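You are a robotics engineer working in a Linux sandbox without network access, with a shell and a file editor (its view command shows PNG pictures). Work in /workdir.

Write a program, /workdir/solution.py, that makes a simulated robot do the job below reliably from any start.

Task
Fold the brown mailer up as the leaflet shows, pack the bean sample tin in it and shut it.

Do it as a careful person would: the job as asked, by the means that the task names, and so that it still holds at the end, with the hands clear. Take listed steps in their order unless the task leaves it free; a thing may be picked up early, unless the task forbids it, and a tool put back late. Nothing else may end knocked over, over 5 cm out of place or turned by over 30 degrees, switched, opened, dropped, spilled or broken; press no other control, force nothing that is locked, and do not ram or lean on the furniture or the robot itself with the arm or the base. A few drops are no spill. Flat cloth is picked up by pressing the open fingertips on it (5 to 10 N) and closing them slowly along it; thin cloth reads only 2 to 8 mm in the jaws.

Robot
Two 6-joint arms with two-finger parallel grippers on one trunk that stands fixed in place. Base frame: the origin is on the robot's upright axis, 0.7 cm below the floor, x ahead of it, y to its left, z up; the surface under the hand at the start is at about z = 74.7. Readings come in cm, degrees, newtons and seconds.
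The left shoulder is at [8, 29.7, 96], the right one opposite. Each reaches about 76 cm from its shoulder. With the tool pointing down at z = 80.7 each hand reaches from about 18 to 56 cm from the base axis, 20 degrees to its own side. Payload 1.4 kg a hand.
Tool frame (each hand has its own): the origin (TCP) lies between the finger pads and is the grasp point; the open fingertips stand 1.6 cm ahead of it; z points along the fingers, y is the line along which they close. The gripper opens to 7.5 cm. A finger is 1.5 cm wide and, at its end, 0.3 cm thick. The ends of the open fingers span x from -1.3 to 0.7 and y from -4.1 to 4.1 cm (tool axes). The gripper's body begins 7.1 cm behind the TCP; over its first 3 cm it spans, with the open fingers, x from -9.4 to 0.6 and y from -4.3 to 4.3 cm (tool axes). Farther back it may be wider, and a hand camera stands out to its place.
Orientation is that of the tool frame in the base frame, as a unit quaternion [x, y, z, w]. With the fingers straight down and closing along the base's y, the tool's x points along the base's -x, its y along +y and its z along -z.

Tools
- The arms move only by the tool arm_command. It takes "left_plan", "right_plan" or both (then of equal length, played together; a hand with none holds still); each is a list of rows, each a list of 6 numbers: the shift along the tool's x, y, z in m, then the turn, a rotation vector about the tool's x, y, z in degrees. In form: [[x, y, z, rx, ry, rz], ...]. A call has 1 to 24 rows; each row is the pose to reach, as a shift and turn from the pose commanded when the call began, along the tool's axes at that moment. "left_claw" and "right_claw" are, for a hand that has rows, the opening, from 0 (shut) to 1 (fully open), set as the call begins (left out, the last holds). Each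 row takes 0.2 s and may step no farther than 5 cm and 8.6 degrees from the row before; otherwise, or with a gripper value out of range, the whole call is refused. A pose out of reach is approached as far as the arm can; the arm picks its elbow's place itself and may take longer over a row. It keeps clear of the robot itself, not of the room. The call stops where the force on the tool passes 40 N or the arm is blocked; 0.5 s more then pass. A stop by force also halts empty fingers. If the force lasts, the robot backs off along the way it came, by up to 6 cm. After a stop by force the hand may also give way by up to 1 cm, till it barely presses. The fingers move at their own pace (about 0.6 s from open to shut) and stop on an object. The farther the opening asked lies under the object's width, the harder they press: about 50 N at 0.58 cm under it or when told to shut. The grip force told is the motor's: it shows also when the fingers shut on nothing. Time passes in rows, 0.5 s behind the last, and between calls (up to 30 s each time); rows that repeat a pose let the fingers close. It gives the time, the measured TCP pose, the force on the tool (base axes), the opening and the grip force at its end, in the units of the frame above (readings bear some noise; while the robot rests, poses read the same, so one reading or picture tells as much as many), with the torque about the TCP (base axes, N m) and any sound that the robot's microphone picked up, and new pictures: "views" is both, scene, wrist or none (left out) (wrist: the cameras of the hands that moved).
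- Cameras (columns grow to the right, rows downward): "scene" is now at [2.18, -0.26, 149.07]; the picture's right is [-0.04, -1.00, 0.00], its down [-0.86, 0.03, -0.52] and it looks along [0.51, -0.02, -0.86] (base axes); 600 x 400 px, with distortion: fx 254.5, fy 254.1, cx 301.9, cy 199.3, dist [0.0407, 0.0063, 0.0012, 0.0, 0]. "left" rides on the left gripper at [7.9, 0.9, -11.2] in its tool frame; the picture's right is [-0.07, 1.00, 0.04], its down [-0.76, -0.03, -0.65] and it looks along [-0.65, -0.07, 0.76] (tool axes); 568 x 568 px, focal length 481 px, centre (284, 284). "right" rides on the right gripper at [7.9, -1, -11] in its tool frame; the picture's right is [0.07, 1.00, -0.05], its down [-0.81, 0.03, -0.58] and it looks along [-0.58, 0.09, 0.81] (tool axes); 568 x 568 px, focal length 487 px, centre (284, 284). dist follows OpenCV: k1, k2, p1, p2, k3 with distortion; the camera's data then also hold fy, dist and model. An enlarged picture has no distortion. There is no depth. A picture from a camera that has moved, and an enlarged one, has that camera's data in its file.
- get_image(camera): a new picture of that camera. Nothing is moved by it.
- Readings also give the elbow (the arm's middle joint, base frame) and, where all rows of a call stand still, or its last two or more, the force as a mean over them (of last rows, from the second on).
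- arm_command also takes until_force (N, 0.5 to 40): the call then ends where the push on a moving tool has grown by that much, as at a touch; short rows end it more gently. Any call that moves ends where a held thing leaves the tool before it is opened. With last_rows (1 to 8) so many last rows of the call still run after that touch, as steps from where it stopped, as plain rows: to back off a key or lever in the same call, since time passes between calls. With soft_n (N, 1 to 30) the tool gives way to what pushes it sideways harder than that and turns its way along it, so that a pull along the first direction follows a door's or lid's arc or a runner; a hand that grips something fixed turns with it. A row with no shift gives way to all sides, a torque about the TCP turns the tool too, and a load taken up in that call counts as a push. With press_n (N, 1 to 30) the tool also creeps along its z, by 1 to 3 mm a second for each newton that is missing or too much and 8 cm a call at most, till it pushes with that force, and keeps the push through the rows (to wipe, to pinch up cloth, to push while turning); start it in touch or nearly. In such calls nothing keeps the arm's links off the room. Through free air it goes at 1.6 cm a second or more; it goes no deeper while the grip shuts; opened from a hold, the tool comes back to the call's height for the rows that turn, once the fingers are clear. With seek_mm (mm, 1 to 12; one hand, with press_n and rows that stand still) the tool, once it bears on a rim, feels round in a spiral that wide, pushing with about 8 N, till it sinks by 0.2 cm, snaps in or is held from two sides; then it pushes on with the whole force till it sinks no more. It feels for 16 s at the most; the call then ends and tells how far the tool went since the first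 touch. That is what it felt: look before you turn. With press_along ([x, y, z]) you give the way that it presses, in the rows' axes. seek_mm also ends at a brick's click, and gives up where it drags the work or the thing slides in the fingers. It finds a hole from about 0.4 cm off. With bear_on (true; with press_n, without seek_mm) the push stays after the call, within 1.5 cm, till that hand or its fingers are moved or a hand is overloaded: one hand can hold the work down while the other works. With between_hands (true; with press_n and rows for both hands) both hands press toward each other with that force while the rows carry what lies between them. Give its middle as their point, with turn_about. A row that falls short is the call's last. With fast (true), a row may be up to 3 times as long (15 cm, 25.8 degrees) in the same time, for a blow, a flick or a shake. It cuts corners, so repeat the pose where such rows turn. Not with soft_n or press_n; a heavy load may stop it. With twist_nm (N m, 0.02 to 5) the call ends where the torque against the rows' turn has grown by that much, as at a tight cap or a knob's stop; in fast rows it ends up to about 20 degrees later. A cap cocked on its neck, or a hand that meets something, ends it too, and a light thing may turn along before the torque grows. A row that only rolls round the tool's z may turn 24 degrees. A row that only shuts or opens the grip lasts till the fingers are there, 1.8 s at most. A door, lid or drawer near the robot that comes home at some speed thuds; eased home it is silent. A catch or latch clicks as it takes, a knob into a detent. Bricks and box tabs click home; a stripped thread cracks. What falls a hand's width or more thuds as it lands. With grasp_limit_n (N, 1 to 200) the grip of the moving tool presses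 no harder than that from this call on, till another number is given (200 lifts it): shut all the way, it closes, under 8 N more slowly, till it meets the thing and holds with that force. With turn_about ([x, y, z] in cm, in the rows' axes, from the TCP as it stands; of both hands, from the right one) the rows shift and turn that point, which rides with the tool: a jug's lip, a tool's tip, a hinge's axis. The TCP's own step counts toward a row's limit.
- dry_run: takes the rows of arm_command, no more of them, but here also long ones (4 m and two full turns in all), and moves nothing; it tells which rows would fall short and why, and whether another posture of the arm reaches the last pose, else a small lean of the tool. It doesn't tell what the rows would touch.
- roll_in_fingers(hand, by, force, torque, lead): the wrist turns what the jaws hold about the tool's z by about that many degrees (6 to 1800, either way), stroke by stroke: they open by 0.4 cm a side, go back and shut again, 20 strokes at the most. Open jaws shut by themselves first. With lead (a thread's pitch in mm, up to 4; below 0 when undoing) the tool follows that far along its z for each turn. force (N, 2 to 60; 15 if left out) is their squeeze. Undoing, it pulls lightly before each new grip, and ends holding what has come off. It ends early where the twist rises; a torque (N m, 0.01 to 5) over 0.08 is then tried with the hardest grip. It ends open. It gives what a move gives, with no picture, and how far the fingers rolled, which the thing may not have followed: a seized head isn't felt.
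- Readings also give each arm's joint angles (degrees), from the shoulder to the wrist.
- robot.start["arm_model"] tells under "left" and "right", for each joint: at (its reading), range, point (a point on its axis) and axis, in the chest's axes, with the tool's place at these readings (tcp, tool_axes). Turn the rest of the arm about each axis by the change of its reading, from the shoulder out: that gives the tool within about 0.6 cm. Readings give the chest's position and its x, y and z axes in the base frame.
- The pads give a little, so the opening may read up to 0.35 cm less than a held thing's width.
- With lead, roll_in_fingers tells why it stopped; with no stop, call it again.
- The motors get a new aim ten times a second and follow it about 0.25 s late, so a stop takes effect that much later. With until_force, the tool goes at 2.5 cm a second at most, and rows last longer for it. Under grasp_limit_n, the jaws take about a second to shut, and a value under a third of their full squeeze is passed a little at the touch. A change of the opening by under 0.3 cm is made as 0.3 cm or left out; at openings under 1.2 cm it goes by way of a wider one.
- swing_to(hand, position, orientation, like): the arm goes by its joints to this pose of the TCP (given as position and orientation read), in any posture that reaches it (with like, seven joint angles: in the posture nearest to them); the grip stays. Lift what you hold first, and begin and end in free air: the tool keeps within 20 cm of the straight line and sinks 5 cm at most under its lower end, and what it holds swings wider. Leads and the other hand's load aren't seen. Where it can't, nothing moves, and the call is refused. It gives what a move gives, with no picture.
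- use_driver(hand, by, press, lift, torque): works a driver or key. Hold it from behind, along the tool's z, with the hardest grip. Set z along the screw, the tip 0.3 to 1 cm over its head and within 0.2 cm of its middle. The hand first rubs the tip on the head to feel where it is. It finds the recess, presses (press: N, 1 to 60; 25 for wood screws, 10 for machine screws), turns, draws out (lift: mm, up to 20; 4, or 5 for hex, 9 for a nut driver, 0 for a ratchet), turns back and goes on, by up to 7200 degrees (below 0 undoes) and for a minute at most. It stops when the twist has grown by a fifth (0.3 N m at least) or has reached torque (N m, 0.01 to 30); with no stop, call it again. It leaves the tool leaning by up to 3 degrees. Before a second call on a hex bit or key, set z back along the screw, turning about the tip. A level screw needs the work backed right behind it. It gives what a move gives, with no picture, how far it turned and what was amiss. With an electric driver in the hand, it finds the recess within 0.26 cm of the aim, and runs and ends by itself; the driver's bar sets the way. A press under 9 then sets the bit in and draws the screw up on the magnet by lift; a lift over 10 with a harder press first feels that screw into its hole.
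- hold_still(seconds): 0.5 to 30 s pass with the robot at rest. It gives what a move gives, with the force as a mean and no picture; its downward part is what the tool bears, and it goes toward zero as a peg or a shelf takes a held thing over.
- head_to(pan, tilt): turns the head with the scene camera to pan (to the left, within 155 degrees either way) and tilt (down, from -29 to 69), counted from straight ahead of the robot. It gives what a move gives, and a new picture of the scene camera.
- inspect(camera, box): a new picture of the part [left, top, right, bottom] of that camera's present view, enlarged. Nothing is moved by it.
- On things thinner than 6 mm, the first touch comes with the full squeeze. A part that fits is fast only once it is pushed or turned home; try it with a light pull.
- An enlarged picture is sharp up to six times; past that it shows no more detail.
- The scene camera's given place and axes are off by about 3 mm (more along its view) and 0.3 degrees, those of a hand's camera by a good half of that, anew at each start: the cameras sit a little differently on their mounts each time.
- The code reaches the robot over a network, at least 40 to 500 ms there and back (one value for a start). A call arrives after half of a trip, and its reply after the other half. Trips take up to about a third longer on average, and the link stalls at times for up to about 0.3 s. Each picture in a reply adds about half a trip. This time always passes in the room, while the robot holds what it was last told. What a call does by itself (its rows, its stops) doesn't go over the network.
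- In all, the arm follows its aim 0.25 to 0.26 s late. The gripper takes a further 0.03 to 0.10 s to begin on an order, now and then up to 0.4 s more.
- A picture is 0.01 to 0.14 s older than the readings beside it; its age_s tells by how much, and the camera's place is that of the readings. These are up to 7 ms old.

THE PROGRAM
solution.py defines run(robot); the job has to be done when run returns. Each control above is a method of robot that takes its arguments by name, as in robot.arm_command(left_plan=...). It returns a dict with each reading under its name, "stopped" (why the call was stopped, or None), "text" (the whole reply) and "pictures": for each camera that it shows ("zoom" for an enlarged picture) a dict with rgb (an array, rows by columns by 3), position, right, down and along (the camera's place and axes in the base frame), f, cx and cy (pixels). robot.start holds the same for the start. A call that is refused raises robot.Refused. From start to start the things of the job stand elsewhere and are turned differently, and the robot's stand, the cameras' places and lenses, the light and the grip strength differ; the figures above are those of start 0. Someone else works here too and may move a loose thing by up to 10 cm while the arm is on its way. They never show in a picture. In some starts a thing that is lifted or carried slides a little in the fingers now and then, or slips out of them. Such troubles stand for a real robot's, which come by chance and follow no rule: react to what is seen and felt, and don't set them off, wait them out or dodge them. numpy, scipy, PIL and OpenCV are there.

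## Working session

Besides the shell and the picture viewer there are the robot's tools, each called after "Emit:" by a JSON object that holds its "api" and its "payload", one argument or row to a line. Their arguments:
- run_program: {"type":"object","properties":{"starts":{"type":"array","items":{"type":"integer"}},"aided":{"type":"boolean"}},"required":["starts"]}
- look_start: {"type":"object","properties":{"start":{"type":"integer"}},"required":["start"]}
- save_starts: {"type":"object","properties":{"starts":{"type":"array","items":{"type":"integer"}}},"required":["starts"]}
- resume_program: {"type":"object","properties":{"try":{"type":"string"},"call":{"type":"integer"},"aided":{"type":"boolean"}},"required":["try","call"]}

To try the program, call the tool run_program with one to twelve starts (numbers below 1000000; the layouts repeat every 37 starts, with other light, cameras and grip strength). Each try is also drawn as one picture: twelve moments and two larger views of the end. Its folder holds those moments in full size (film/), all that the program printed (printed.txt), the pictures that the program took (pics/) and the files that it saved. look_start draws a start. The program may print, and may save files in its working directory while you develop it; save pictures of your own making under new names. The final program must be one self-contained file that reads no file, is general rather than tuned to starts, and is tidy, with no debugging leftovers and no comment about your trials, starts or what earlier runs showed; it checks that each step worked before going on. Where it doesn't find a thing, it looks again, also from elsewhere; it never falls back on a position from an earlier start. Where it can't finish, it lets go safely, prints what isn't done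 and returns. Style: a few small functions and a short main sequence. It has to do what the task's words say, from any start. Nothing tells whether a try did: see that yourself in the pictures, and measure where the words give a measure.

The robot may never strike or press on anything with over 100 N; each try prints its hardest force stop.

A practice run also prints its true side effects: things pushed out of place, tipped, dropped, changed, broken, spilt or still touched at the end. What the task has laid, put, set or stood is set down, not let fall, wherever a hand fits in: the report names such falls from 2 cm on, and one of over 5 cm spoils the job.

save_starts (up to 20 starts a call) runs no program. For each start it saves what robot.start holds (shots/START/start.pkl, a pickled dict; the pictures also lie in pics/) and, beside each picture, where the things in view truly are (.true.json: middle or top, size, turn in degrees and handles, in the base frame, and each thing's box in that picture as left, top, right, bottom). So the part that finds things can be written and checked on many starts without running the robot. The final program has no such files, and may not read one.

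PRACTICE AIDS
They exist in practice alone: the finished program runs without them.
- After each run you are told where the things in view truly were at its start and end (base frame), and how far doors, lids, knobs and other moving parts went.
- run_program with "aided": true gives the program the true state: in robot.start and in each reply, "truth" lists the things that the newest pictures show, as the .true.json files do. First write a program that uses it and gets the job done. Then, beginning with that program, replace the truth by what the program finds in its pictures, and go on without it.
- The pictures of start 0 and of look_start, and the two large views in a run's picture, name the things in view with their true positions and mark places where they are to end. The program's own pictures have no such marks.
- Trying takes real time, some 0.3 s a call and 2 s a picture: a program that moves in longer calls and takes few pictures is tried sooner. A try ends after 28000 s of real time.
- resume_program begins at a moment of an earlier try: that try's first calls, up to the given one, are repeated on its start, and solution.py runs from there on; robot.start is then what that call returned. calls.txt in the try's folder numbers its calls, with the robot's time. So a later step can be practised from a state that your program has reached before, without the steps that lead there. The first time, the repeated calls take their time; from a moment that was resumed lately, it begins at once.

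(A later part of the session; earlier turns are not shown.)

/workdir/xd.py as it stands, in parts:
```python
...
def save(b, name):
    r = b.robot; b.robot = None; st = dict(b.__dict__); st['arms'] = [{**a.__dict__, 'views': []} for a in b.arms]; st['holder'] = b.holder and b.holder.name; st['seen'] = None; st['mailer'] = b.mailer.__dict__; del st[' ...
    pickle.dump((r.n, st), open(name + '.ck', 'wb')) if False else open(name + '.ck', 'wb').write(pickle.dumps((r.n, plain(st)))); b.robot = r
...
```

Emit:
{"api": "resume_program", "payload": {
  "try": "118_start125",
  "call": 602,
  "aided": true
}}

```text
start 125: the program ran to its end; ended at 1651 s after 52 calls; force stops 1, the hardest at 40 N; side effects: none; picture: runs/120_start125/film.png
truly, at the start (base frame, cm): brown mailer middle [33.2, 5.3, 74.8], turned -52.0 degrees; bean sample tin middle [58.8, -2.2, 76.4], turned 129.0 degrees; brown mailer inside top [33.5, 5.5, 75.0], turned -52.0 degrees; brown mailer right front ear middle [33.7, -11.3, 74.8], turned to -0.0 degrees (shut 90.0, open 0.0); brown mailer right outer wall middle [41.7, -5.8, 74.8], turned to 0.0 degrees (shut 90.0, open 0.0); brown mailer front wall middle [25.4, -0.7, 74.8], turned to 0.0 degrees (shut 90.0, open 0.0); brown mailer right wall top middle [43.8, -8.6, 74.8], turned to 0.0 degrees (shut 90.0, open 0.0); brown mailer left back ear middle [32.6, 21.8, 74.8], turned to 0.0 degrees (shut 90.0, open 0.0); brown mailer right inner wall middle [45.9, -11.3, 74.8], turned to 0.0 degrees (shut 90.0, open 0.0); brown mailer left lid wing middle [41.3, 26.8, 74.8], turned to 0.0 degrees (shut 90.0, open 0.0); brown mailer left outer wall middle [24.6, 16.4, 74.8], turned to 0.0 degrees (shut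 90.0, open 0.0); brown mailer left wall top middle [22.5, 19.1, 74.8], turned to 0.0 degrees (shut 90.0, open 0.0); brown mailer right back ear middle [49.0, 0.5, 74.8], turned to 0.0 degrees (shut 90.0, open 0.0); brown mailer left inner wall middle [20.4, 21.8, 74.8], turned to 0.0 degrees (shut 90.0, open 0.0); brown mailer back wall middle [40.9, 11.2, 74.8], turned to -0.0 degrees (shut 90.0, open 0.0); brown mailer lid middle [48.6, 17.1, 74.8], turned to -0.0 degrees (shut 90.0, open 0.0)
truly, at the end (base frame, cm): brown mailer middle [40.6, 11.1, 74.8], turned -88.0 degrees; bean sample tin middle [40.3, 11.6, 76.7], turned -89.0 degrees; brown mailer inside top [41.0, 11.2, 75.0], turned -88.0 degrees; brown mailer left lid wing middle [48.3, 23.4, 87.7], turned to -0.8 degrees (shut 90.0, open 0.0); brown mailer left wall top middle [40.3, 21.7, 81.1], turned to 91.3 degrees (shut 90.0, open 0.0)
truly, parts that move: brown mailer right front ear turns from 90 (shut) to 0 (open) degrees: -0 at the start, -0.1 to 166 on the way, 89.6 at the end; brown mailer right outer wall turns from 90 (shut) to 0 (open) degrees: 0 at the start, 0 to 90.4 on the way, 89.6 at the end; brown mailer front wall turns from 90 (shut) to 0 (open) degrees: 0 at the start, 0 to 92 on the way, 89.5 at the end; brown mailer right wall top turns from 90 (shut) to 0 (open) degrees: 0 at the start, -0.5 to 102.7 on the way, 91.9 at the end; brown mailer left back ear turns from 90 (shut) to 0 (open) degrees: 0 at the start, -8.2 to 172 on the way, 89.6 at the end; brown mailer right inner wall turns from 90 (shut) to 0 (open) degrees: 0 at the start, -0.4 to 109.4 on the way, 87.4 at the end; brown mailer left lid wing turns from 90 (shut) to 0 (open) degrees: 0 at the start, -9.4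 to 0.6 on the way, -0.8 at the end; brown mailer left outer wall turns from 90 (shut) to 0 (open) degrees: 0 at the start, 0 to 90.5 on the way, 89.6 at the end
from 118_start125/c602 0.07886349517376257
  fit_tin 0.95 0.62
## 604 pack the tin 1677s
  drag [ 41.   10.   75.1 -90. ] [-10.5  -0.    6.5] [10.5  0.   6.5]
  LOOK 0 moved [0.1 0.8 1.3]  | vision 786 [ 0.   0.  -0.1] 
  fit_tin 0.95 0.62
## 626 pack the tin 1739s
  slide 1 right 0 [ 74.5 -22.6  75.1 137. ] [ 74.5 -22.6  78.5] [ 58.8 -15.2  78.5] [ 52. -12.] [-0.1 -0.7 -0.7] 1.1
  LOOK 1 moved [-0.  -0.  -0.1]  | vision 787 [ 0.  -0.1  0.1] 
  fit_tin 0.95 0.63
## 636 pack the tin 1763s
  fit_tin 0.88 0.51
  tin [ 60.  -15.6  75.1 137. ] [ 59.9 -15.7  75.1 137. ]
   646 put 5.48 r tip [-0.5 -0.4  2.1] err [ 0.5 -0.4  0.5] m13 
  LOOK 2 moved [-0.2  0.   0.2] front=90  | vision 721 [ 0.2 -0.   0. ] 
  fit_tin 0.96 0.80
[-0.6 -0.2  0. ]
END 1803s
```

```bash
cd /workdir && cat final.py && python final.py /tmp/f.py; python unused.py
```

```text
# build the final solution.py (no dev helpers)
import re,glob,sys
s='\n\n'.join(open(f).read().strip('\n')+'\n' for f in sorted(glob.glob('/workdir/m[1-9]_*.py')))
s='\n'.join(l for l in s.split('\n') if not re.match(r"\s*(print\('(  |station|%\.0f)|note\(|trace\(|state\(bench|begin\()",l))
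def sub(a,b):
    global s; assert s.count(a)==1,a; s=s.replace(a,b)
sub('checked(bench, pic, fit_mailer(score, guess, bench.last_folds, loose), score)','fit_mailer(score, guess, bench.last_folds, loose)')
sub("""self.seen = self.robot.inspect(camera='scene', box=box)
        return self.seen['pictures']['zoom']""","return self.robot.inspect(camera='scene', box=box)['pictures']['zoom']")
sub("bench.packed, bench.tin = bench.mailer.local(bench.tin[:3]), None","bench.tin = None")
s=re.sub(r'\n{4,}','\n\n\n',s)
compile(s,'s','exec')
open(sys.argv[1] if sys.argv[1:] else '/workdir/solution.py','w').write(s)
undefined set()
long [(636, 131), (669, 132), (731, 131), (1013, 133), (1510, 132), (1570, 132), (1588, 131), (1734, 144), (1749, 133), (1758, 132), (1770, 139), (1785, 132), (1799, 132)]
["print('While letting go:', trouble)", "print(f'Trying to {aim}: {trouble}')", "print('The tin is packed and the mailer is shut.')", 'print(f\'Not done ({trouble}): {", ".join(todo)}.\')']
```

```bash
cd /workdir && python final.py && awk 'length>125' solution.py | wc -l; cp solution.py old/final_v1.py
```

```text
28
```

Emit:
{"api": "run_program", "payload": {
  "starts": [20,21,22,23,24,25,26,27,28,29]
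}}

```text
start 20: the program ran to its end; ended at 1799 s after 694 calls; force stops 0; side effects: none; picture: runs/121_start20/film.png
truly, at the start (base frame, cm): brown mailer middle [40.5, 4.3, 74.4], turned -45.0 degrees; bean sample tin middle [64.4, -13.2, 75.9], turned 89.0 degrees; brown mailer inside top [40.8, 4.6, 74.5], turned -45.0 degrees; brown mailer right front ear middle [43.3, -12.0, 74.4], turned to -0.0 degrees (shut 90.0, open 0.0); brown mailer front wall middle [33.6, -2.6, 74.4], turned to 0.0 degrees (shut 90.0, open 0.0); brown mailer left outer wall middle [30.6, 14.2, 74.4], turned to 0.0 degrees (shut 90.0, open 0.0); brown mailer left wall top middle [28.1, 16.6, 74.4], turned to 0.0 degrees (shut 90.0, open 0.0); brown mailer left inner wall middle [25.6, 19.0, 74.4], turned to 0.0 degrees (shut 90.0, open 0.0); brown mailer right outer wall middle [50.5, -5.5, 74.4], turned to 0.0 degrees (shut 90.0, open 0.0); brown mailer right wall top middle [52.9, -8.0, 74.4], turned to 0.0 degrees (shut 90.0, open 0.0); brown mailer left back ear middle [37.7, 20.7, 74.4], turned to 0.0 degrees (shut 90.0, open 0.0); brown mailer left front ear middle [24.1, 6.9, 74.4], turned to -0.0 degrees (shut 90.0, open 0.0); brown mailer right inner wall middle [55.4, -10.4, 74.4], turned to 0.0 degrees (shut 90.0, open 0.0); brown mailer back wall middle [47.4, 11.3, 74.4], turned to -0.0 degrees (shut 90.0, open 0.0); brown mailer left lid wing middle [45.7, 26.7, 74.4], turned to 0.0 degrees (shut 90.0, open 0.0); brown mailer right back ear middle [56.9, 1.7, 74.4], turned to 0.0 degrees (shut 90.0, open 0.0)
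truly, at the end (base frame, cm): brown mailer middle [42.0, 3.6, 74.4], turned -91.0 degrees
truly, parts that move: brown mailer right front ear turns from 90 (shut) to 0 (open) degrees: -0 at the start, -0.3 to 172 on the way, 89.6 at the end; brown mailer front wall turns from 90 (shut) to 0 (open) degrees: 0 at the start, 0 to 92 on the way, 89.3 at the end; brown mailer left outer wall turns from 90 (shut) to 0 (open) degrees: 0 at the start, 0 to 90.5 on the way, 89.6 at the end; brown mailer left wall top turns from 90 (shut) to 0 (open) degrees: 0 at the start, -0.3 to 107.1 on the way, 94.9 at the end; brown mailer left inner wall turns from 90 (shut) to 0 (open) degrees: 0 at the start, 0 to 111 on the way, 85.4 at the end; brown mailer right outer wall turns from 90 (shut) to 0 (open) degrees: 0 at the start, 0 to 90.5 on the way, 89.6 at the end; brown mailer right wall top turns from 90 (shut) to 0 (open) degrees: 0 at the start, 0 to 101.1 on the way, 90.9 at the end; brown mailer left back ear turns from 90 (shut) to 0 (open) degrees: 0 at the start, -8.1 to 170.5 on the way, 89.6 at the end
The tin is packed and the mailer is shut.

start 21: the program ran to its end; ended at 2113 s after 817 calls; force stops 0; side effects: none; picture: runs/121_start21/film.png
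truly, at the start (base frame, cm): brown mailer middle [27.3, 20.0, 74.5], turned -38.0 degrees; bean sample tin middle [68.8, 5.3, 76.0], turned -175.0 degrees; brown mailer inside top [27.5, 20.3, 74.6], turned -38.0 degrees; brown mailer back wall middle [33.4, 27.7, 74.5], turned to -0.0 degrees (shut 90.0, open 0.0); brown mailer left back ear middle [22.7, 36.0, 74.5], turned to 0.0 degrees (shut 90.0, open 0.0); brown mailer left outer wall middle [16.3, 28.7, 74.5], turned to 0.0 degrees (shut 90.0, open 0.0); brown mailer lid middle [39.3, 35.3, 74.5], turned to -0.0 degrees (shut 90.0, open 0.0); brown mailer right back ear middle [43.9, 19.3, 74.5], turned to 0.0 degrees (shut 90.0, open 0.0); brown mailer front wall middle [21.3, 12.3, 74.5], turned to 0.0 degrees (shut 90.0, open 0.0); brown mailer left lid wing middle [29.9, 42.9, 74.5], turned to 0.0 degrees (shut 90.0, open 0.0); brown mailer right outer wall middle [38.3, 11.4, 74.5], turned to 0.0 degrees (shut 90.0, open 0.0); brown mailer right lid wing middle [48.9, 28.0, 74.5], turned to 0.0 degrees (shut 90.0, open 0.0); brown mailer right wall top middle [41.1, 9.2, 74.5], turned to 0.0 degrees (shut 90.0, open 0.0); brown mailer right front ear middle [31.9, 4.1, 74.5], turned to -0.0 degrees (shut 90.0, open 0.0); brown mailer tuck flap middle [45.0, 42.6, 74.5], turned to -0.0 degrees (shut 90.0, open 0.0); brown mailer right inner wall middle [43.8, 7.1, 74.5], turned to 0.0 degrees (shut 90.0, open 0.0)
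truly, at the end (base frame, cm): brown mailer middle [42.1, 12.3, 74.5], turned -93.0 degrees; bean sample tin middle [42.0, 12.0, 76.3], turned -93.0 degrees; brown mailer inside top [42.5, 12.2, 74.6], turned -93.0 degrees
truly, parts that move: brown mailer back wall turns from 90 (shut) to 0 (open) degrees: -0 at the start, -0 to 136.7 on the way, 90.6 at the end; brown mailer left back ear turns from 90 (shut) to 0 (open) degrees: 0 at the start, -7.9 to 171.9 on the way, 89.6 at the end; brown mailer left outer wall turns from 90 (shut) to 0 (open) degrees: 0 at the start, 0 to 90.5 on the way, 89.6 at the end; brown mailer lid turns from 90 (shut) to 0 (open) degrees: -0 at the start, -28 to 91.4 on the way, 91.4 at the end; brown mailer right back ear turns from 90 (shut) to 0 (open) degrees: 0 at the start, -2.5 to 162.7 on the way, 89.6 at the end; brown mailer front wall turns from 90 (shut) to 0 (open) degrees: 0 at the start, 0 to 92 on the way, 89.3 at the end; brown mailer left lid wing turns from 90 (shut) to 0 (open) degrees: 0 at the start, -9.2 to 160.1 on the way, 89.8 at the end; brown mailer right outer wall turns from 90 (shut) to 0 (open) degrees: 0 at the start, 0 to 90.9 on the way, 89.6 at the end
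The tin is packed and the mailer is shut.

start 22: the program ran to its end; ended at 1759 s after 711 calls; force stops 0; side effects: none; picture: runs/121_start22/film.png
truly, at the start (base frame, cm): brown mailer middle [37.5, -1.2, 73.9], turned -77.0 degrees; bean sample tin middle [56.8, -26.8, 75.5], turned 118.0 degrees; brown mailer inside top [37.8, -1.1, 74.1], turned -77.0 degrees; brown mailer left front ear middle [25.0, 9.8, 73.9], turned to -0.0 degrees (shut 90.0, open 0.0); brown mailer front wall middle [27.9, -3.4, 73.9], turned to 0.0 degrees (shut 90.0, open 0.0); brown mailer left outer wall middle [34.3, 12.5, 73.9], turned to 0.0 degrees (shut 90.0, open 0.0); brown mailer left wall top middle [33.5, 15.9, 73.9], turned to 0.0 degrees (shut 90.0, open 0.0); brown mailer left inner wall middle [32.7, 19.2, 73.9], turned to 0.0 degrees (shut 90.0, open 0.0); brown mailer left back ear middle [43.8, 14.1, 73.9], turned to 0.0 degrees (shut 90.0, open 0.0); brown mailer back wall middle [47.0, 1.0, 73.9], turned to -0.0 degrees (shut 90.0, open 0.0); brown mailer right front ear middle [31.1, -16.5, 73.9], turned to -0.0 degrees (shut 90.0, open 0.0); brown mailer right outer wall middle [40.6, -14.8, 73.9], turned to 0.0 degrees (shut 90.0, open 0.0); brown mailer left lid wing middle [53.8, 15.0, 73.9], turned to 0.0 degrees (shut 90.0, open 0.0); brown mailer right wall top middle [41.4, -18.2, 73.9], turned to 0.0 degrees (shut 90.0, open 0.0); brown mailer right back ear middle [49.9, -12.1, 73.9], turned to 0.0 degrees (shut 90.0, open 0.0); brown mailer lid middle [56.4, 3.2, 73.9], turned to -0.0 degrees (shut 90.0, open 0.0)
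truly, at the end (base frame, cm): brown mailer middle [42.2, 2.3, 73.9], turned -88.0 degrees; bean sample tin middle [41.9, 3.4, 75.8], turned -88.0 degrees; brown mailer inside top [42.6, 2.3, 74.1], turned -88.0 degrees
truly, parts that move: brown mailer left front ear turns from 90 (shut) to 0 (open) degrees: -0 at the start, -0 to 169.3 on the way, 89.6 at the end; brown mailer front wall turns from 90 (shut) to 0 (open) degrees: 0 at the start, 0 to 92 on the way, 89.4 at the end; brown mailer left outer wall turns from 90 (shut) to 0 (open) degrees: 0 at the start, 0 to 90.5 on the way, 89.6 at the end; brown mailer left wall top turns from 90 (shut) to 0 (open) degrees: 0 at the start, -0.3 to 101.8 on the way, 91.6 at the end; brown mailer left inner wall turns from 90 (shut) to 0 (open) degrees: 0 at the start, 0 to 110.8 on the way, 87.7 at the end; brown mailer left back ear turns from 90 (shut) to 0 (open) degrees: 0 at the start, -8.4 to 172 on the way, 89.6 at the end; brown mailer back wall turns from 90 (shut) to 0 (open) degrees: -0 at the start, -0 to 135.4 on the way, 90.7 at the end; brown mailer right front ear turns from 90 (shut) to 0 (open) degrees: -0 at the start, -0 to 167.9 on the way, 89.6 at the end
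The tin is packed and the mailer is shut.

start 23: the program ran to its end; ended at 2004 s after 750 calls; force stops 1, the hardest at 43 N; side effects: none; picture: runs/121_start23/film.png
truly, at the start (base frame, cm): brown mailer middle [30.4, 20.0, 73.9], turned -33.0 degrees; bean sample tin middle [58.9, 1.5, 75.5], turned 70.0 degrees; brown mailer inside top [30.7, 20.4, 74.1], turned -33.0 degrees; brown mailer back wall middle [35.8, 28.3, 73.9], turned to -0.0 degrees (shut 90.0, open 0.0); brown mailer lid middle [41.1, 36.3, 73.9], turned to -0.0 degrees (shut 90.0, open 0.0); brown mailer left back ear middle [24.5, 35.5, 73.9], turned to 0.0 degrees (shut 90.0, open 0.0); brown mailer left lid wing middle [31.1, 43.1, 73.9], turned to 0.0 degrees (shut 90.0, open 0.0); brown mailer left outer wall middle [18.7, 27.7, 73.9], turned to 0.0 degrees (shut 90.0, open 0.0); brown mailer right back ear middle [47.0, 20.7, 73.9], turned to 0.0 degrees (shut 90.0, open 0.0); brown mailer right lid wing middle [51.3, 29.8, 73.9], turned to 0.0 degrees (shut 90.0, open 0.0); brown mailer tuck flap middle [46.2, 44.1, 73.9], turned to -0.0 degrees (shut 90.0, open 0.0); brown mailer right outer wall middle [42.1, 12.4, 73.9], turned to 0.0 degrees (shut 90.0, open 0.0); brown mailer front wall middle [25.1, 11.9, 73.9], turned to 0.0 degrees (shut 90.0, open 0.0); brown mailer right wall top middle [45.1, 10.4, 73.9], turned to 0.0 degrees (shut 90.0, open 0.0); leaflet middle [46.0, 60.9, 87.0], turned -29.0 degrees; brown mailer right front ear middle [36.4, 4.6, 73.9], turned to -0.0 degrees (shut 90.0, open 0.0)
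truly, at the end (base frame, cm): brown mailer middle [40.7, 5.6, 73.9], turned -95.0 degrees; leaflet middle [46.0, 60.9, 87.0], turned -29.0 degrees
truly, parts that move: brown mailer back wall turns from 90 (shut) to 0 (open) degrees: -0 at the start, -0 to 139 on the way, 90.8 at the end; brown mailer lid turns from 90 (shut) to 0 (open) degrees: -0 at the start, -28.2 to 91.5 on the way, 91.2 at the end; brown mailer left back ear turns from 90 (shut) to 0 (open) degrees: 0 at the start, -5.9 to 169.2 on the way, 89.6 at the end; brown mailer left lid wing turns from 90 (shut) to 0 (open) degrees: 0 at the start, 0 to 159.4 on the way, 89 at the end; brown mailer left outer wall turns from 90 (shut) to 0 (open) degrees: 0 at the start, -0.1 to 90.5 on the way, 89.6 at the end; brown mailer right back ear turns from 90 (shut) to 0 (open) degrees: 0 at the start, -1.1 to 163.5 on the way, 89.6 at the end; brown mailer right lid wing turns from 90 (shut) to 0 (open) degrees: 0 at the start, 0 to 168.4 on the way, 95.5 at the end; brown mailer tuck flap turns from 90 (shut) to 0 (open) degrees: -0 at the start, -1.4 to 116.6 on the way, 88.4 at the end
Trying to fold the lid: the right hand was stopped
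The tin is packed and the mailer is shut.

start 24: the program ran to its end; ended at 1836 s after 753 calls; force stops 0; side effects: none; picture: runs/121_start24/film.png
truly, at the start (base frame, cm): brown mailer middle [36.0, 10.5, 75.0], turned -32.0 degrees; bean sample tin middle [52.0, -14.5, 76.6], turned 173.0 degrees; brown mailer inside top [36.2, 10.8, 75.2], turned -32.0 degrees; brown mailer left outer wall middle [24.1, 18.0, 75.0], turned to 0.0 degrees (shut 90.0, open 0.0); brown mailer left wall top middle [21.2, 19.8, 75.0], turned to 0.0 degrees (shut 90.0, open 0.0); brown mailer left back ear middle [29.7, 25.9, 75.0], turned to 0.0 degrees (shut 90.0, open 0.0); brown mailer left inner wall middle [18.3, 21.6, 75.0], turned to 0.0 degrees (shut 90.0, open 0.0); brown mailer back wall middle [41.2, 18.8, 75.0], turned to -0.0 degrees (shut 90.0, open 0.0); brown mailer left front ear middle [19.4, 9.5, 75.0], turned to -0.0 degrees (shut 90.0, open 0.0); brown mailer front wall middle [30.7, 2.2, 75.0], turned to 0.0 degrees (shut 90.0, open 0.0); brown mailer left lid wing middle [36.2, 33.5, 75.0], turned to 0.0 degrees (shut 90.0, open 0.0); brown mailer lid middle [46.3, 27.0, 75.0], turned to -0.0 degrees (shut 90.0, open 0.0); brown mailer right outer wall middle [47.8, 3.0, 75.0], turned to 0.0 degrees (shut 90.0, open 0.0); brown mailer right back ear middle [52.5, 11.5, 75.0], turned to 0.0 degrees (shut 90.0, open 0.0); brown mailer right front ear middle [42.2, -4.9, 75.0], turned to -0.0 degrees (shut 90.0, open 0.0); brown mailer right wall top middle [50.8, 1.2, 75.0], turned to 0.0 degrees (shut 90.0, open 0.0)
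truly, at the end (base frame, cm): brown mailer middle [42.0, 2.9, 75.0], turned -89.0 degrees; bean sample tin middle [41.6, 3.8, 76.9], turned -89.0 degrees; brown mailer inside top [42.4, 2.9, 75.2], turned -89.0 degrees
truly, parts that move: brown mailer left outer wall turns from 90 (shut) to 0 (open) degrees: 0 at the start, 0 to 90.5 on the way, 89.6 at the end; brown mailer left wall top turns from 90 (shut) to 0 (open) degrees: 0 at the start, -0.2 to 103 on the way, 91.7 at the end; brown mailer left back ear turns from 90 (shut) to 0 (open) degrees: 0 at the start, -7.9 to 171.6 on the way, 89.6 at the end; brown mailer left inner wall turns from 90 (shut) to 0 (open) degrees: 0 at the start, 0 to 109.1 on the way, 87.7 at the end; brown mailer back wall turns from 90 (shut) to 0 (open) degrees: -0 at the start, -0 to 135.6 on the way, 90.6 at the end; brown mailer left front ear turns from 90 (shut) to 0 (open) degrees: -0 at the start, -0 to 167.6 on the way, 89.6 at the end; brown mailer front wall turns from 90 (shut) to 0 (open) degrees: 0 at the start, 0 to 92 on the way, 89.4 at the end; brown mailer left lid wing turns from 90 (shut) to 0 (open) degrees: 0 at the start, -10.3 to 158.6 on the way, 89.1 at the end
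The tin is packed and the mailer is shut.

start 25: the program ran to its end; ended at 1775 s after 714 calls; force stops 0; side effects: none; picture: runs/121_start25/film.png
truly, at the start (base frame, cm): brown mailer middle [33.9, 10.2, 73.2], turned -72.0 degrees; bean sample tin middle [69.9, -16.3, 74.7], turned -83.0 degrees; brown mailer inside top [34.3, 10.3, 73.3], turned -72.0 degrees; brown mailer right inner wall middle [40.4, -9.7, 73.2], turned to 0.0 degrees (shut 90.0, open 0.0); brown mailer right wall top middle [39.4, -6.4, 73.2], turned to 0.0 degrees (shut 90.0, open 0.0); brown mailer right outer wall middle [38.3, -3.1, 73.2], turned to 0.0 degrees (shut 90.0, open 0.0); brown mailer right front ear middle [28.9, -5.6, 73.2], turned to -0.0 degrees (shut 90.0, open 0.0); brown mailer right back ear middle [47.3, 0.4, 73.2], turned to 0.0 degrees (shut 90.0, open 0.0); brown mailer left outer wall middle [29.6, 23.5, 73.2], turned to 0.0 degrees (shut 90.0, open 0.0); brown mailer front wall middle [24.6, 7.2, 73.2], turned to 0.0 degrees (shut 90.0, open 0.0); brown mailer left front ear middle [20.6, 20.0, 73.2], turned to -0.0 degrees (shut 90.0, open 0.0); brown mailer left wall top middle [28.5, 26.8, 73.2], turned to 0.0 degrees (shut 90.0, open 0.0); brown mailer back wall middle [43.3, 13.2, 73.2], turned to -0.0 degrees (shut 90.0, open 0.0); brown mailer left back ear middle [39.0, 26.0, 73.2], turned to 0.0 degrees (shut 90.0, open 0.0); brown mailer left inner wall middle [27.5, 30.1, 73.2], turned to 0.0 degrees (shut 90.0, open 0.0); brown mailer right lid wing middle [56.3, 4.8, 73.2], turned to 0.0 degrees (shut 90.0, open 0.0)
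truly, at the end (base frame, cm): brown mailer middle [41.6, 2.8, 73.2], turned -90.0 degrees
truly, parts that move: brown mailer right inner wall turns from 90 (shut) to 0 (open) degrees: 0 at the start, 0 to 105.9 on the way, 88.4 at the end; brown mailer right wall top turns from 90 (shut) to 0 (open) degrees: 0 at the start, 0 to 100.2 on the way, 90.9 at the end; brown mailer right outer wall turns from 90 (shut) to 0 (open) degrees: 0 at the start, 0 to 90.7 on the way, 89.6 at the end; brown mailer right front ear turns from 90 (shut) to 0 (open) degrees: -0 at the start, -0.2 to 168.9 on the way, 89.6 at the end; brown mailer right back ear turns from 90 (shut) to 0 (open) degrees: 0 at the start, -1.9 to 163.2 on the way, 89.6 at the end; brown mailer left outer wall turns from 90 (shut) to 0 (open) degrees: 0 at the start, 0 to 90.5 on the way, 89.6 at the end; brown mailer front wall turns from 90 (shut) to 0 (open) degrees: 0 at the start, 0 to 92 on the way, 89.3 at the end; brown mailer left front ear turns from 90 (shut) to 0 (open) degrees: -0 at the start, -0 to 167.6 on the way, 89.6 at the end
The tin is packed and the mailer is shut.

start 26: the program ran to its end; ended at 1810 s after 713 calls; force stops 0; side effects: none; picture: runs/121_start26/film.png
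truly, at the start (base frame, cm): brown mailer middle [27.2, 14.7, 74.9], turned -79.0 degrees; bean sample tin middle [54.7, -7.8, 76.4], turned 136.0 degrees; brown mailer inside top [27.6, 14.8, 75.0], turned -79.0 degrees; brown mailer left back ear middle [34.1, 29.8, 74.9], turned to 0.0 degrees (shut 90.0, open 0.0); brown mailer back wall middle [36.9, 16.6, 74.9], turned to -0.0 degrees (shut 90.0, open 0.0); brown mailer left outer wall middle [24.5, 28.4, 74.9], turned to 0.0 degrees (shut 90.0, open 0.0); brown mailer left wall top middle [23.9, 31.9, 74.9], turned to 0.0 degrees (shut 90.0, open 0.0); brown mailer left lid wing middle [44.2, 30.3, 74.9], turned to 0.0 degrees (shut 90.0, open 0.0); brown mailer lid middle [46.3, 18.4, 74.9], turned to -0.0 degrees (shut 90.0, open 0.0); brown mailer left inner wall middle [23.2, 35.2, 74.9], turned to 0.0 degrees (shut 90.0, open 0.0); brown mailer front wall middle [17.6, 12.8, 74.9], turned to 0.0 degrees (shut 90.0, open 0.0); brown mailer right back ear middle [39.3, 3.3, 74.9], turned to 0.0 degrees (shut 90.0, open 0.0); brown mailer right outer wall middle [29.9, 1.0, 74.9], turned to 0.0 degrees (shut 90.0, open 0.0); brown mailer right lid wing middle [48.8, 6.6, 74.9], turned to 0.0 degrees (shut 90.0, open 0.0); brown mailer tuck flap middle [55.4, 20.2, 74.9], turned to -0.0 degrees (shut 90.0, open 0.0); brown mailer right wall top middle [30.6, -2.5, 74.9], turned to 0.0 degrees (shut 90.0, open 0.0)
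truly, at the end (base frame, cm): brown mailer middle [42.4, 2.8, 74.9], turned -88.0 degrees
truly, parts that move: brown mailer left back ear turns from 90 (shut) to 0 (open) degrees: 0 at the start, -8.3 to 172 on the way, 89.6 at the end; brown mailer back wall turns from 90 (shut) to 0 (open) degrees: -0 at the start, -0 to 136.4 on the way, 91 at the end; brown mailer left outer wall turns from 90 (shut) to 0 (open) degrees: 0 at the start, 0 to 90.5 on the way, 89.6 at the end; brown mailer left wall top turns from 90 (shut) to 0 (open) degrees: 0 at the start, -0.3 to 102 on the way, 93.1 at the end; brown mailer left lid wing turns from 90 (shut) to 0 (open) degrees: 0 at the start, -12.9 to 166.4 on the way, 90.4 at the end; brown mailer lid turns from 90 (shut) to 0 (open) degrees: -0 at the start, -28.8 to 91 on the way, 91 at the end; brown mailer left inner wall turns from 90 (shut) to 0 (open) degrees: 0 at the start, -0.1 to 111.4 on the way, 86.2 at the end; brown mailer front wall turns from 90 (shut) to 0 (open) degrees: 0 at the start, 0 to 92 on the way, 89.3 at the end
The tin is packed and the mailer is shut.

start 27: the program ran to its end; ended at 1990 s after 781 calls; force stops 0; side effects: none; picture: runs/121_start27/film.png
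truly, at the start (base frame, cm): brown mailer middle [29.2, 10.0, 73.8], turned -24.0 degrees; bean sample tin middle [70.1, 14.5, 75.3], turned 175.0 degrees; brown mailer inside top [29.4, 10.3, 73.9], turned -24.0 degrees; brown mailer front wall middle [25.3, 1.0, 73.8], turned to 0.0 degrees (shut 90.0, open 0.0); brown mailer back wall middle [33.1, 19.0, 73.8], turned to -0.0 degrees (shut 90.0, open 0.0); brown mailer lid middle [37.0, 27.8, 73.8], turned to -0.0 degrees (shut 90.0, open 0.0); brown mailer left lid wing middle [26.0, 32.8, 73.8], turned to 0.0 degrees (shut 90.0, open 0.0); brown mailer left back ear middle [20.7, 24.3, 73.8], turned to 0.0 degrees (shut 90.0, open 0.0); brown mailer right front ear middle [37.7, -4.3, 73.8], turned to -0.0 degrees (shut 90.0, open 0.0); brown mailer tuck flap middle [40.7, 36.3, 73.8], turned to -0.0 degrees (shut 90.0, open 0.0); brown mailer right outer wall middle [42.0, 4.4, 73.8], turned to 0.0 degrees (shut 90.0, open 0.0); brown mailer left outer wall middle [16.4, 15.6, 73.8], turned to 0.0 degrees (shut 90.0, open 0.0); brown mailer right lid wing middle [48.1, 23.1, 73.8], turned to 0.0 degrees (shut 90.0, open 0.0); brown mailer right back ear middle [45.4, 13.4, 73.8], turned to 0.0 degrees (shut 90.0, open 0.0); brown mailer right wall top middle [45.2, 3.0, 73.8], turned to 0.0 degrees (shut 90.0, open 0.0); brown mailer right inner wall middle [48.4, 1.6, 73.8], turned to 0.0 degrees (shut 90.0, open 0.0)
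truly, at the end (base frame, cm): brown mailer middle [43.3, 1.2, 73.8], turned -93.0 degrees
truly, parts that move: brown mailer front wall turns from 90 (shut) to 0 (open) degrees: 0 at the start, 0 to 92 on the way, 89.5 at the end; brown mailer back wall turns from 90 (shut) to 0 (open) degrees: -0 at the start, -0 to 136.5 on the way, 90.9 at the end; brown mailer lid turns from 90 (shut) to 0 (open) degrees: -0 at the start, -29.3 to 91.2 on the way, 91.2 at the end; brown mailer left lid wing turns from 90 (shut) to 0 (open) degrees: 0 at the start, -12.7 to 159.4 on the way, 89.1 at the end; brown mailer left back ear turns from 90 (shut) to 0 (open) degrees: 0 at the start, -8.3 to 171.7 on the way, 89.6 at the end; brown mailer right front ear turns from 90 (shut) to 0 (open) degrees: -0 at the start, -0.5 to 167 on the way, 89.6 at the end; brown mailer tuck flap turns from 90 (shut) to 0 (open) degrees: -0 at the start, -1.3 to 110.2 on the way, 88.4 at the end; brown mailer right outer wall turns from 90 (shut) to 0 (open) degrees: 0 at the start, 0 to 90.4 on the way, 89.6 at the end
Trying to fold the right wing: the right hand strayed from its way
The tin is packed and the mailer is shut.

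start 28: the program ran to its end; ended at 1902 s after 749 calls; force stops 1, the hardest at 42 N; side effects: none; picture: runs/121_start28/film.png
truly, at the start (base frame, cm): brown mailer middle [33.3, 25.6, 73.5], turned -67.0 degrees; bean sample tin middle [59.6, 12.1, 75.1], turned -159.0 degrees; brown mailer inside top [33.6, 25.7, 73.7], turned -67.0 degrees; brown mailer left wall top middle [26.3, 41.6, 73.5], turned to 0.0 degrees (shut 90.0, open 0.0); brown mailer left outer wall middle [27.7, 38.4, 73.5], turned to 0.0 degrees (shut 90.0, open 0.0); brown mailer left inner wall middle [24.9, 44.8, 73.5], turned to 0.0 degrees (shut 90.0, open 0.0); brown mailer left back ear middle [36.7, 41.8, 73.5], turned to 0.0 degrees (shut 90.0, open 0.0); brown mailer left front ear middle [19.0, 34.1, 73.5], turned to -0.0 degrees (shut 90.0, open 0.0); brown mailer back wall middle [42.3, 29.5, 73.5], turned to -0.0 degrees (shut 90.0, open 0.0); brown mailer front wall middle [24.3, 21.7, 73.5], turned to 0.0 degrees (shut 90.0, open 0.0); brown mailer left lid wing middle [46.4, 44.5, 73.5], turned to 0.0 degrees (shut 90.0, open 0.0); brown mailer lid middle [51.1, 33.3, 73.5], turned to -0.0 degrees (shut 90.0, open 0.0); brown mailer right outer wall middle [38.8, 12.7, 73.5], turned to 0.0 degrees (shut 90.0, open 0.0); brown mailer right back ear middle [47.5, 17.1, 73.5], turned to 0.0 degrees (shut 90.0, open 0.0); brown mailer right front ear middle [29.8, 9.4, 73.5], turned to -0.0 degrees (shut 90.0, open 0.0); brown mailer tuck flap middle [59.6, 37.0, 73.5], turned to -0.0 degrees (shut 90.0, open 0.0)
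truly, at the end (base frame, cm): brown mailer middle [41.4, 3.6, 73.5], turned -95.0 degrees
truly, parts that move: brown mailer left wall top turns from 90 (shut) to 0 (open) degrees: 0 at the start, -0.4 to 107.7 on the way, 94.9 at the end; brown mailer left outer wall turns from 90 (shut) to 0 (open) degrees: 0 at the start, 0 to 90.5 on the way, 89.6 at the end; brown mailer left inner wall turns from 90 (shut) to 0 (open) degrees: 0 at the start, 0 to 104.8 on the way, 85.5 at the end; brown mailer left back ear turns from 90 (shut) to 0 (open) degrees: 0 at the start, -8.1 to 172 on the way, 89.6 at the end; brown mailer left front ear turns from 90 (shut) to 0 (open) degrees: -0 at the start, -0 to 168 on the way, 89.6 at the end; brown mailer back wall turns from 90 (shut) to 0 (open) degrees: -0 at the start, -0 to 137.9 on the way, 90.8 at the end; brown mailer front wall turns from 90 (shut) to 0 (open) degrees: 0 at the start, 0 to 92 on the way, 89.3 at the end; brown mailer left lid wing turns from 90 (shut) to 0 (open) degrees: 0 at the start, -15.5 to 159.9 on the way, 90.3 at the end
The tin is packed and the mailer is shut.

start 29: the program ran to its end; ended at 1831 s after 684 calls; force stops 0; side effects: none; picture: runs/121_start29/film.png
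truly, at the start (base frame, cm): brown mailer middle [36.5, 12.2, 73.7], turned -85.0 degrees; bean sample tin middle [62.0, -12.4, 75.2], turned 168.0 degrees; brown mailer inside top [36.9, 12.3, 73.8], turned -85.0 degrees; brown mailer left outer wall middle [35.2, 26.2, 73.7], turned to 0.0 degrees (shut 90.0, open 0.0); brown mailer left wall top middle [34.9, 29.7, 73.7], turned to 0.0 degrees (shut 90.0, open 0.0); brown mailer left front ear middle [25.6, 24.8, 73.7], turned to -0.0 degrees (shut 90.0, open 0.0); brown mailer left inner wall middle [34.5, 33.1, 73.7], turned to 0.0 degrees (shut 90.0, open 0.0); brown mailer front wall middle [26.8, 11.3, 73.7], turned to 0.0 degrees (shut 90.0, open 0.0); brown mailer left back ear middle [44.9, 26.6, 73.7], turned to 0.0 degrees (shut 90.0, open 0.0); brown mailer back wall middle [46.3, 13.2, 73.7], turned to -0.0 degrees (shut 90.0, open 0.0); brown mailer left lid wing middle [54.9, 26.1, 73.7], turned to 0.0 degrees (shut 90.0, open 0.0); brown mailer lid middle [55.9, 14.1, 73.7], turned to -0.0 degrees (shut 90.0, open 0.0); brown mailer right outer wall middle [37.8, -1.7, 73.7], turned to 0.0 degrees (shut 90.0, open 0.0); brown mailer right front ear middle [28.1, -2.1, 73.7], turned to -0.0 degrees (shut 90.0, open 0.0); brown mailer right back ear middle [47.4, -0.3, 73.7], turned to 0.0 degrees (shut 90.0, open 0.0); brown mailer right wall top middle [38.2, -5.2, 73.7], turned to 0.0 degrees (shut 90.0, open 0.0)
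truly, at the end (base frame, cm): brown mailer middle [42.6, 1.9, 73.7], turned -91.0 degrees
truly, parts that move: brown mailer left outer wall turns from 90 (shut) to 0 (open) degrees: 0 at the start, 0 to 90.5 on the way, 89.6 at the end; brown mailer left wall top turns from 90 (shut) to 0 (open) degrees: 0 at the start, -0.3 to 112.7 on the way, 94.9 at the end; brown mailer left front ear turns from 90 (shut) to 0 (open) degrees: -0 at the start, -0 to 167.9 on the way, 89.6 at the end; brown mailer left inner wall turns from 90 (shut) to 0 (open) degrees: 0 at the start, 0 to 105.2 on the way, 85.2 at the end; brown mailer front wall turns from 90 (shut) to 0 (open) degrees: 0 at the start, 0 to 92 on the way, 89.3 at the end; brown mailer left back ear turns from 90 (shut) to 0 (open) degrees: 0 at the start, -8.2 to 172 on the way, 89.6 at the end; brown mailer back wall turns from 90 (shut) to 0 (open) degrees: -0 at the start, -0 to 137.7 on the way, 91 at the end; brown mailer left lid wing turns from 90 (shut) to 0 (open) degrees: 0 at the start, -14.1 to 163.1 on the way, 91.1 at the end
The tin is packed and the mailer is shut.
```

```bash
cd /workdir; ls runs/121_start20 runs/121_start20/film; for s in 20 21 22 23 24 25 26 27 28 29; do ls runs/121_start$s/pics/*zoom*.png runs/121_start$s/pics/*insp*.png 2>/dev/null | sort -V | tail -1; done > /tmp/last.txt; cat /tmp/last.txt | head -3; cat mont.py
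```

```text
runs/121_start20:
calls.txt
film
film.png
pics
printed.txt
solution.py

runs/121_start20/film:
00_0s.png
01_47s.png
02_105s.png
03_199s.png
04_287s.png
05_427s.png
06_582s.png
07_738s.png
08_909s.png
09_1249s.png
10_1478s.png
11_1799s.png
runs/121_start20/pics/751_zoom.png
runs/121_start21/pics/876_zoom.png
runs/121_start22/pics/770_zoom.png
import sys, numpy as np
from PIL import Image, ImageDraw
def mont(files,out,cols=3,scale=1.0,gain=1.0):
    ims=[Image.open(f).convert('RGB') for f in files]
    ims=[i.resize((int(i.width*scale),int(i.height*scale)),Image.LANCZOS) for i in ims]
    w=max(i.width for i in ims);h=max(i.height for i in ims)
    rows=(len(ims)+cols-1)//cols
    M=Image.new('RGB',(w*cols,h*rows))
    for k,i in enumerate(ims):
        a=np.asarray(i).astype(float)
        g=gain if gain>0 else min(2.5,115/max(1,a.mean()))
        i=Image.fromarray(np.clip(a*g,0,255).astype(np.uint8))
        ImageDraw.Draw(i).text((3,3),files[k].split('/')[-1],fill=(255,255,0))
        M.paste(i,((k%cols)*w,(k//cols)*h))
    M.save(out)
if __name__=='__main__':
    mont(sys.argv[5:],sys.argv[1],int(sys.argv[2]),float(sys.argv[3]),float(sys.argv[4]))
```

View /workdir/runs/121_start23/film.png

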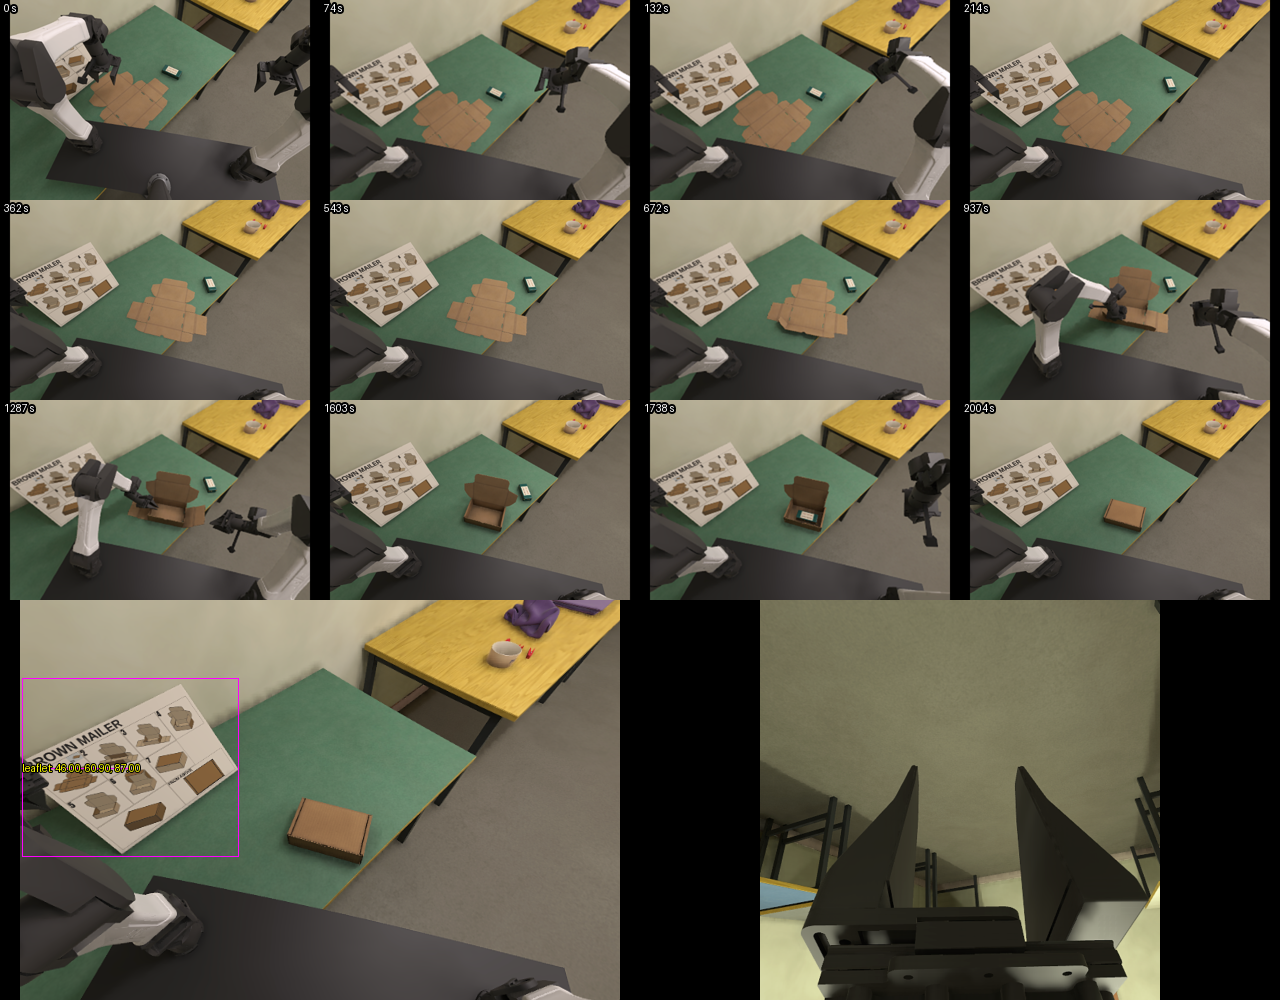

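```bash
cd /workdir && cat > ends.py <<'E'
# ends.py run : last zoom of each start (cropped), and the 7th last (tin in box)
import sys,glob,re,numpy as np
from PIL import Image,ImageDraw
ds=sorted(glob.glob('runs/%s_start*'%sys.argv[1]),key=lambda d:int(d.split('start')[1]))
W,H=330,250;cols=4;M=Image.new('RGB',(cols*(W+130),-(-len(ds)//cols)*H))
for k,d in enumerate(ds):
    fs=sorted(glob.glob(d+'/pics/*.png'),key=lambda f:int(re.findall(r'/(\d+)_[a-z]+\.png',f)[0]))
    z=[f for f in fs if 'zoom' in f];i=Image.open(z[-1]).convert('RGB');w,h=i.size
    M.paste(i.crop((w*.22,h*.3,w*.78,h*.94)).resize((W,H),Image.LANCZOS),(k%cols*(W+130),k//cols*H))
    j=max(n for n,f in enumerate(fs) if 'scene' in f);t=Image.open(fs[j+1]).convert('RGB')
    M.paste(t.resize((130,90)),(k%cols*(W+130)+W,k//cols*H))
    ImageDraw.Draw(M).text((k%cols*(W+130)+3,k//cols*H+3),d[5:],fill=(255,255,0))
M.save('/tmp/a.png')
E
python ends.py 121
```

```text
(no output)
```

View /tmp/a.png

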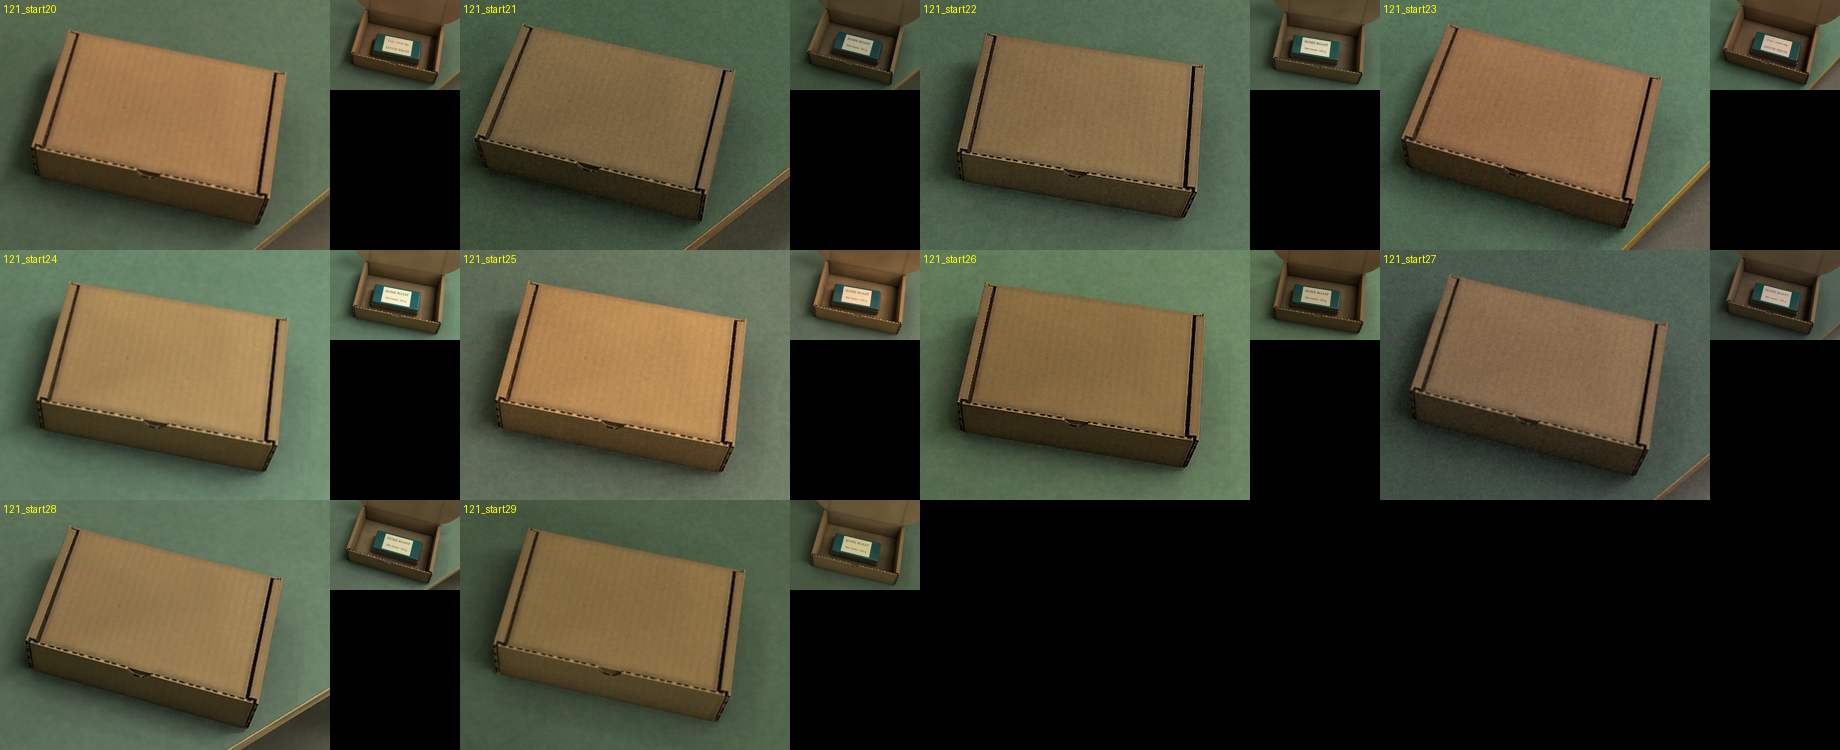

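```bash
cd /workdir; for s in 23 28; do grep -n -i -B3 -A2 'stop' runs/121_start$s/calls.txt | cut -c1-200 | head -14; echo; done; sed -n 1,5p runs/121_start28/calls.txt | cut -c1-200
```

```text
1 2.4 s arm_command
2 6.3 s arm_command
3 10.8 s arm_command
4 12.0 s head_to
5 12.5 s inspect
```

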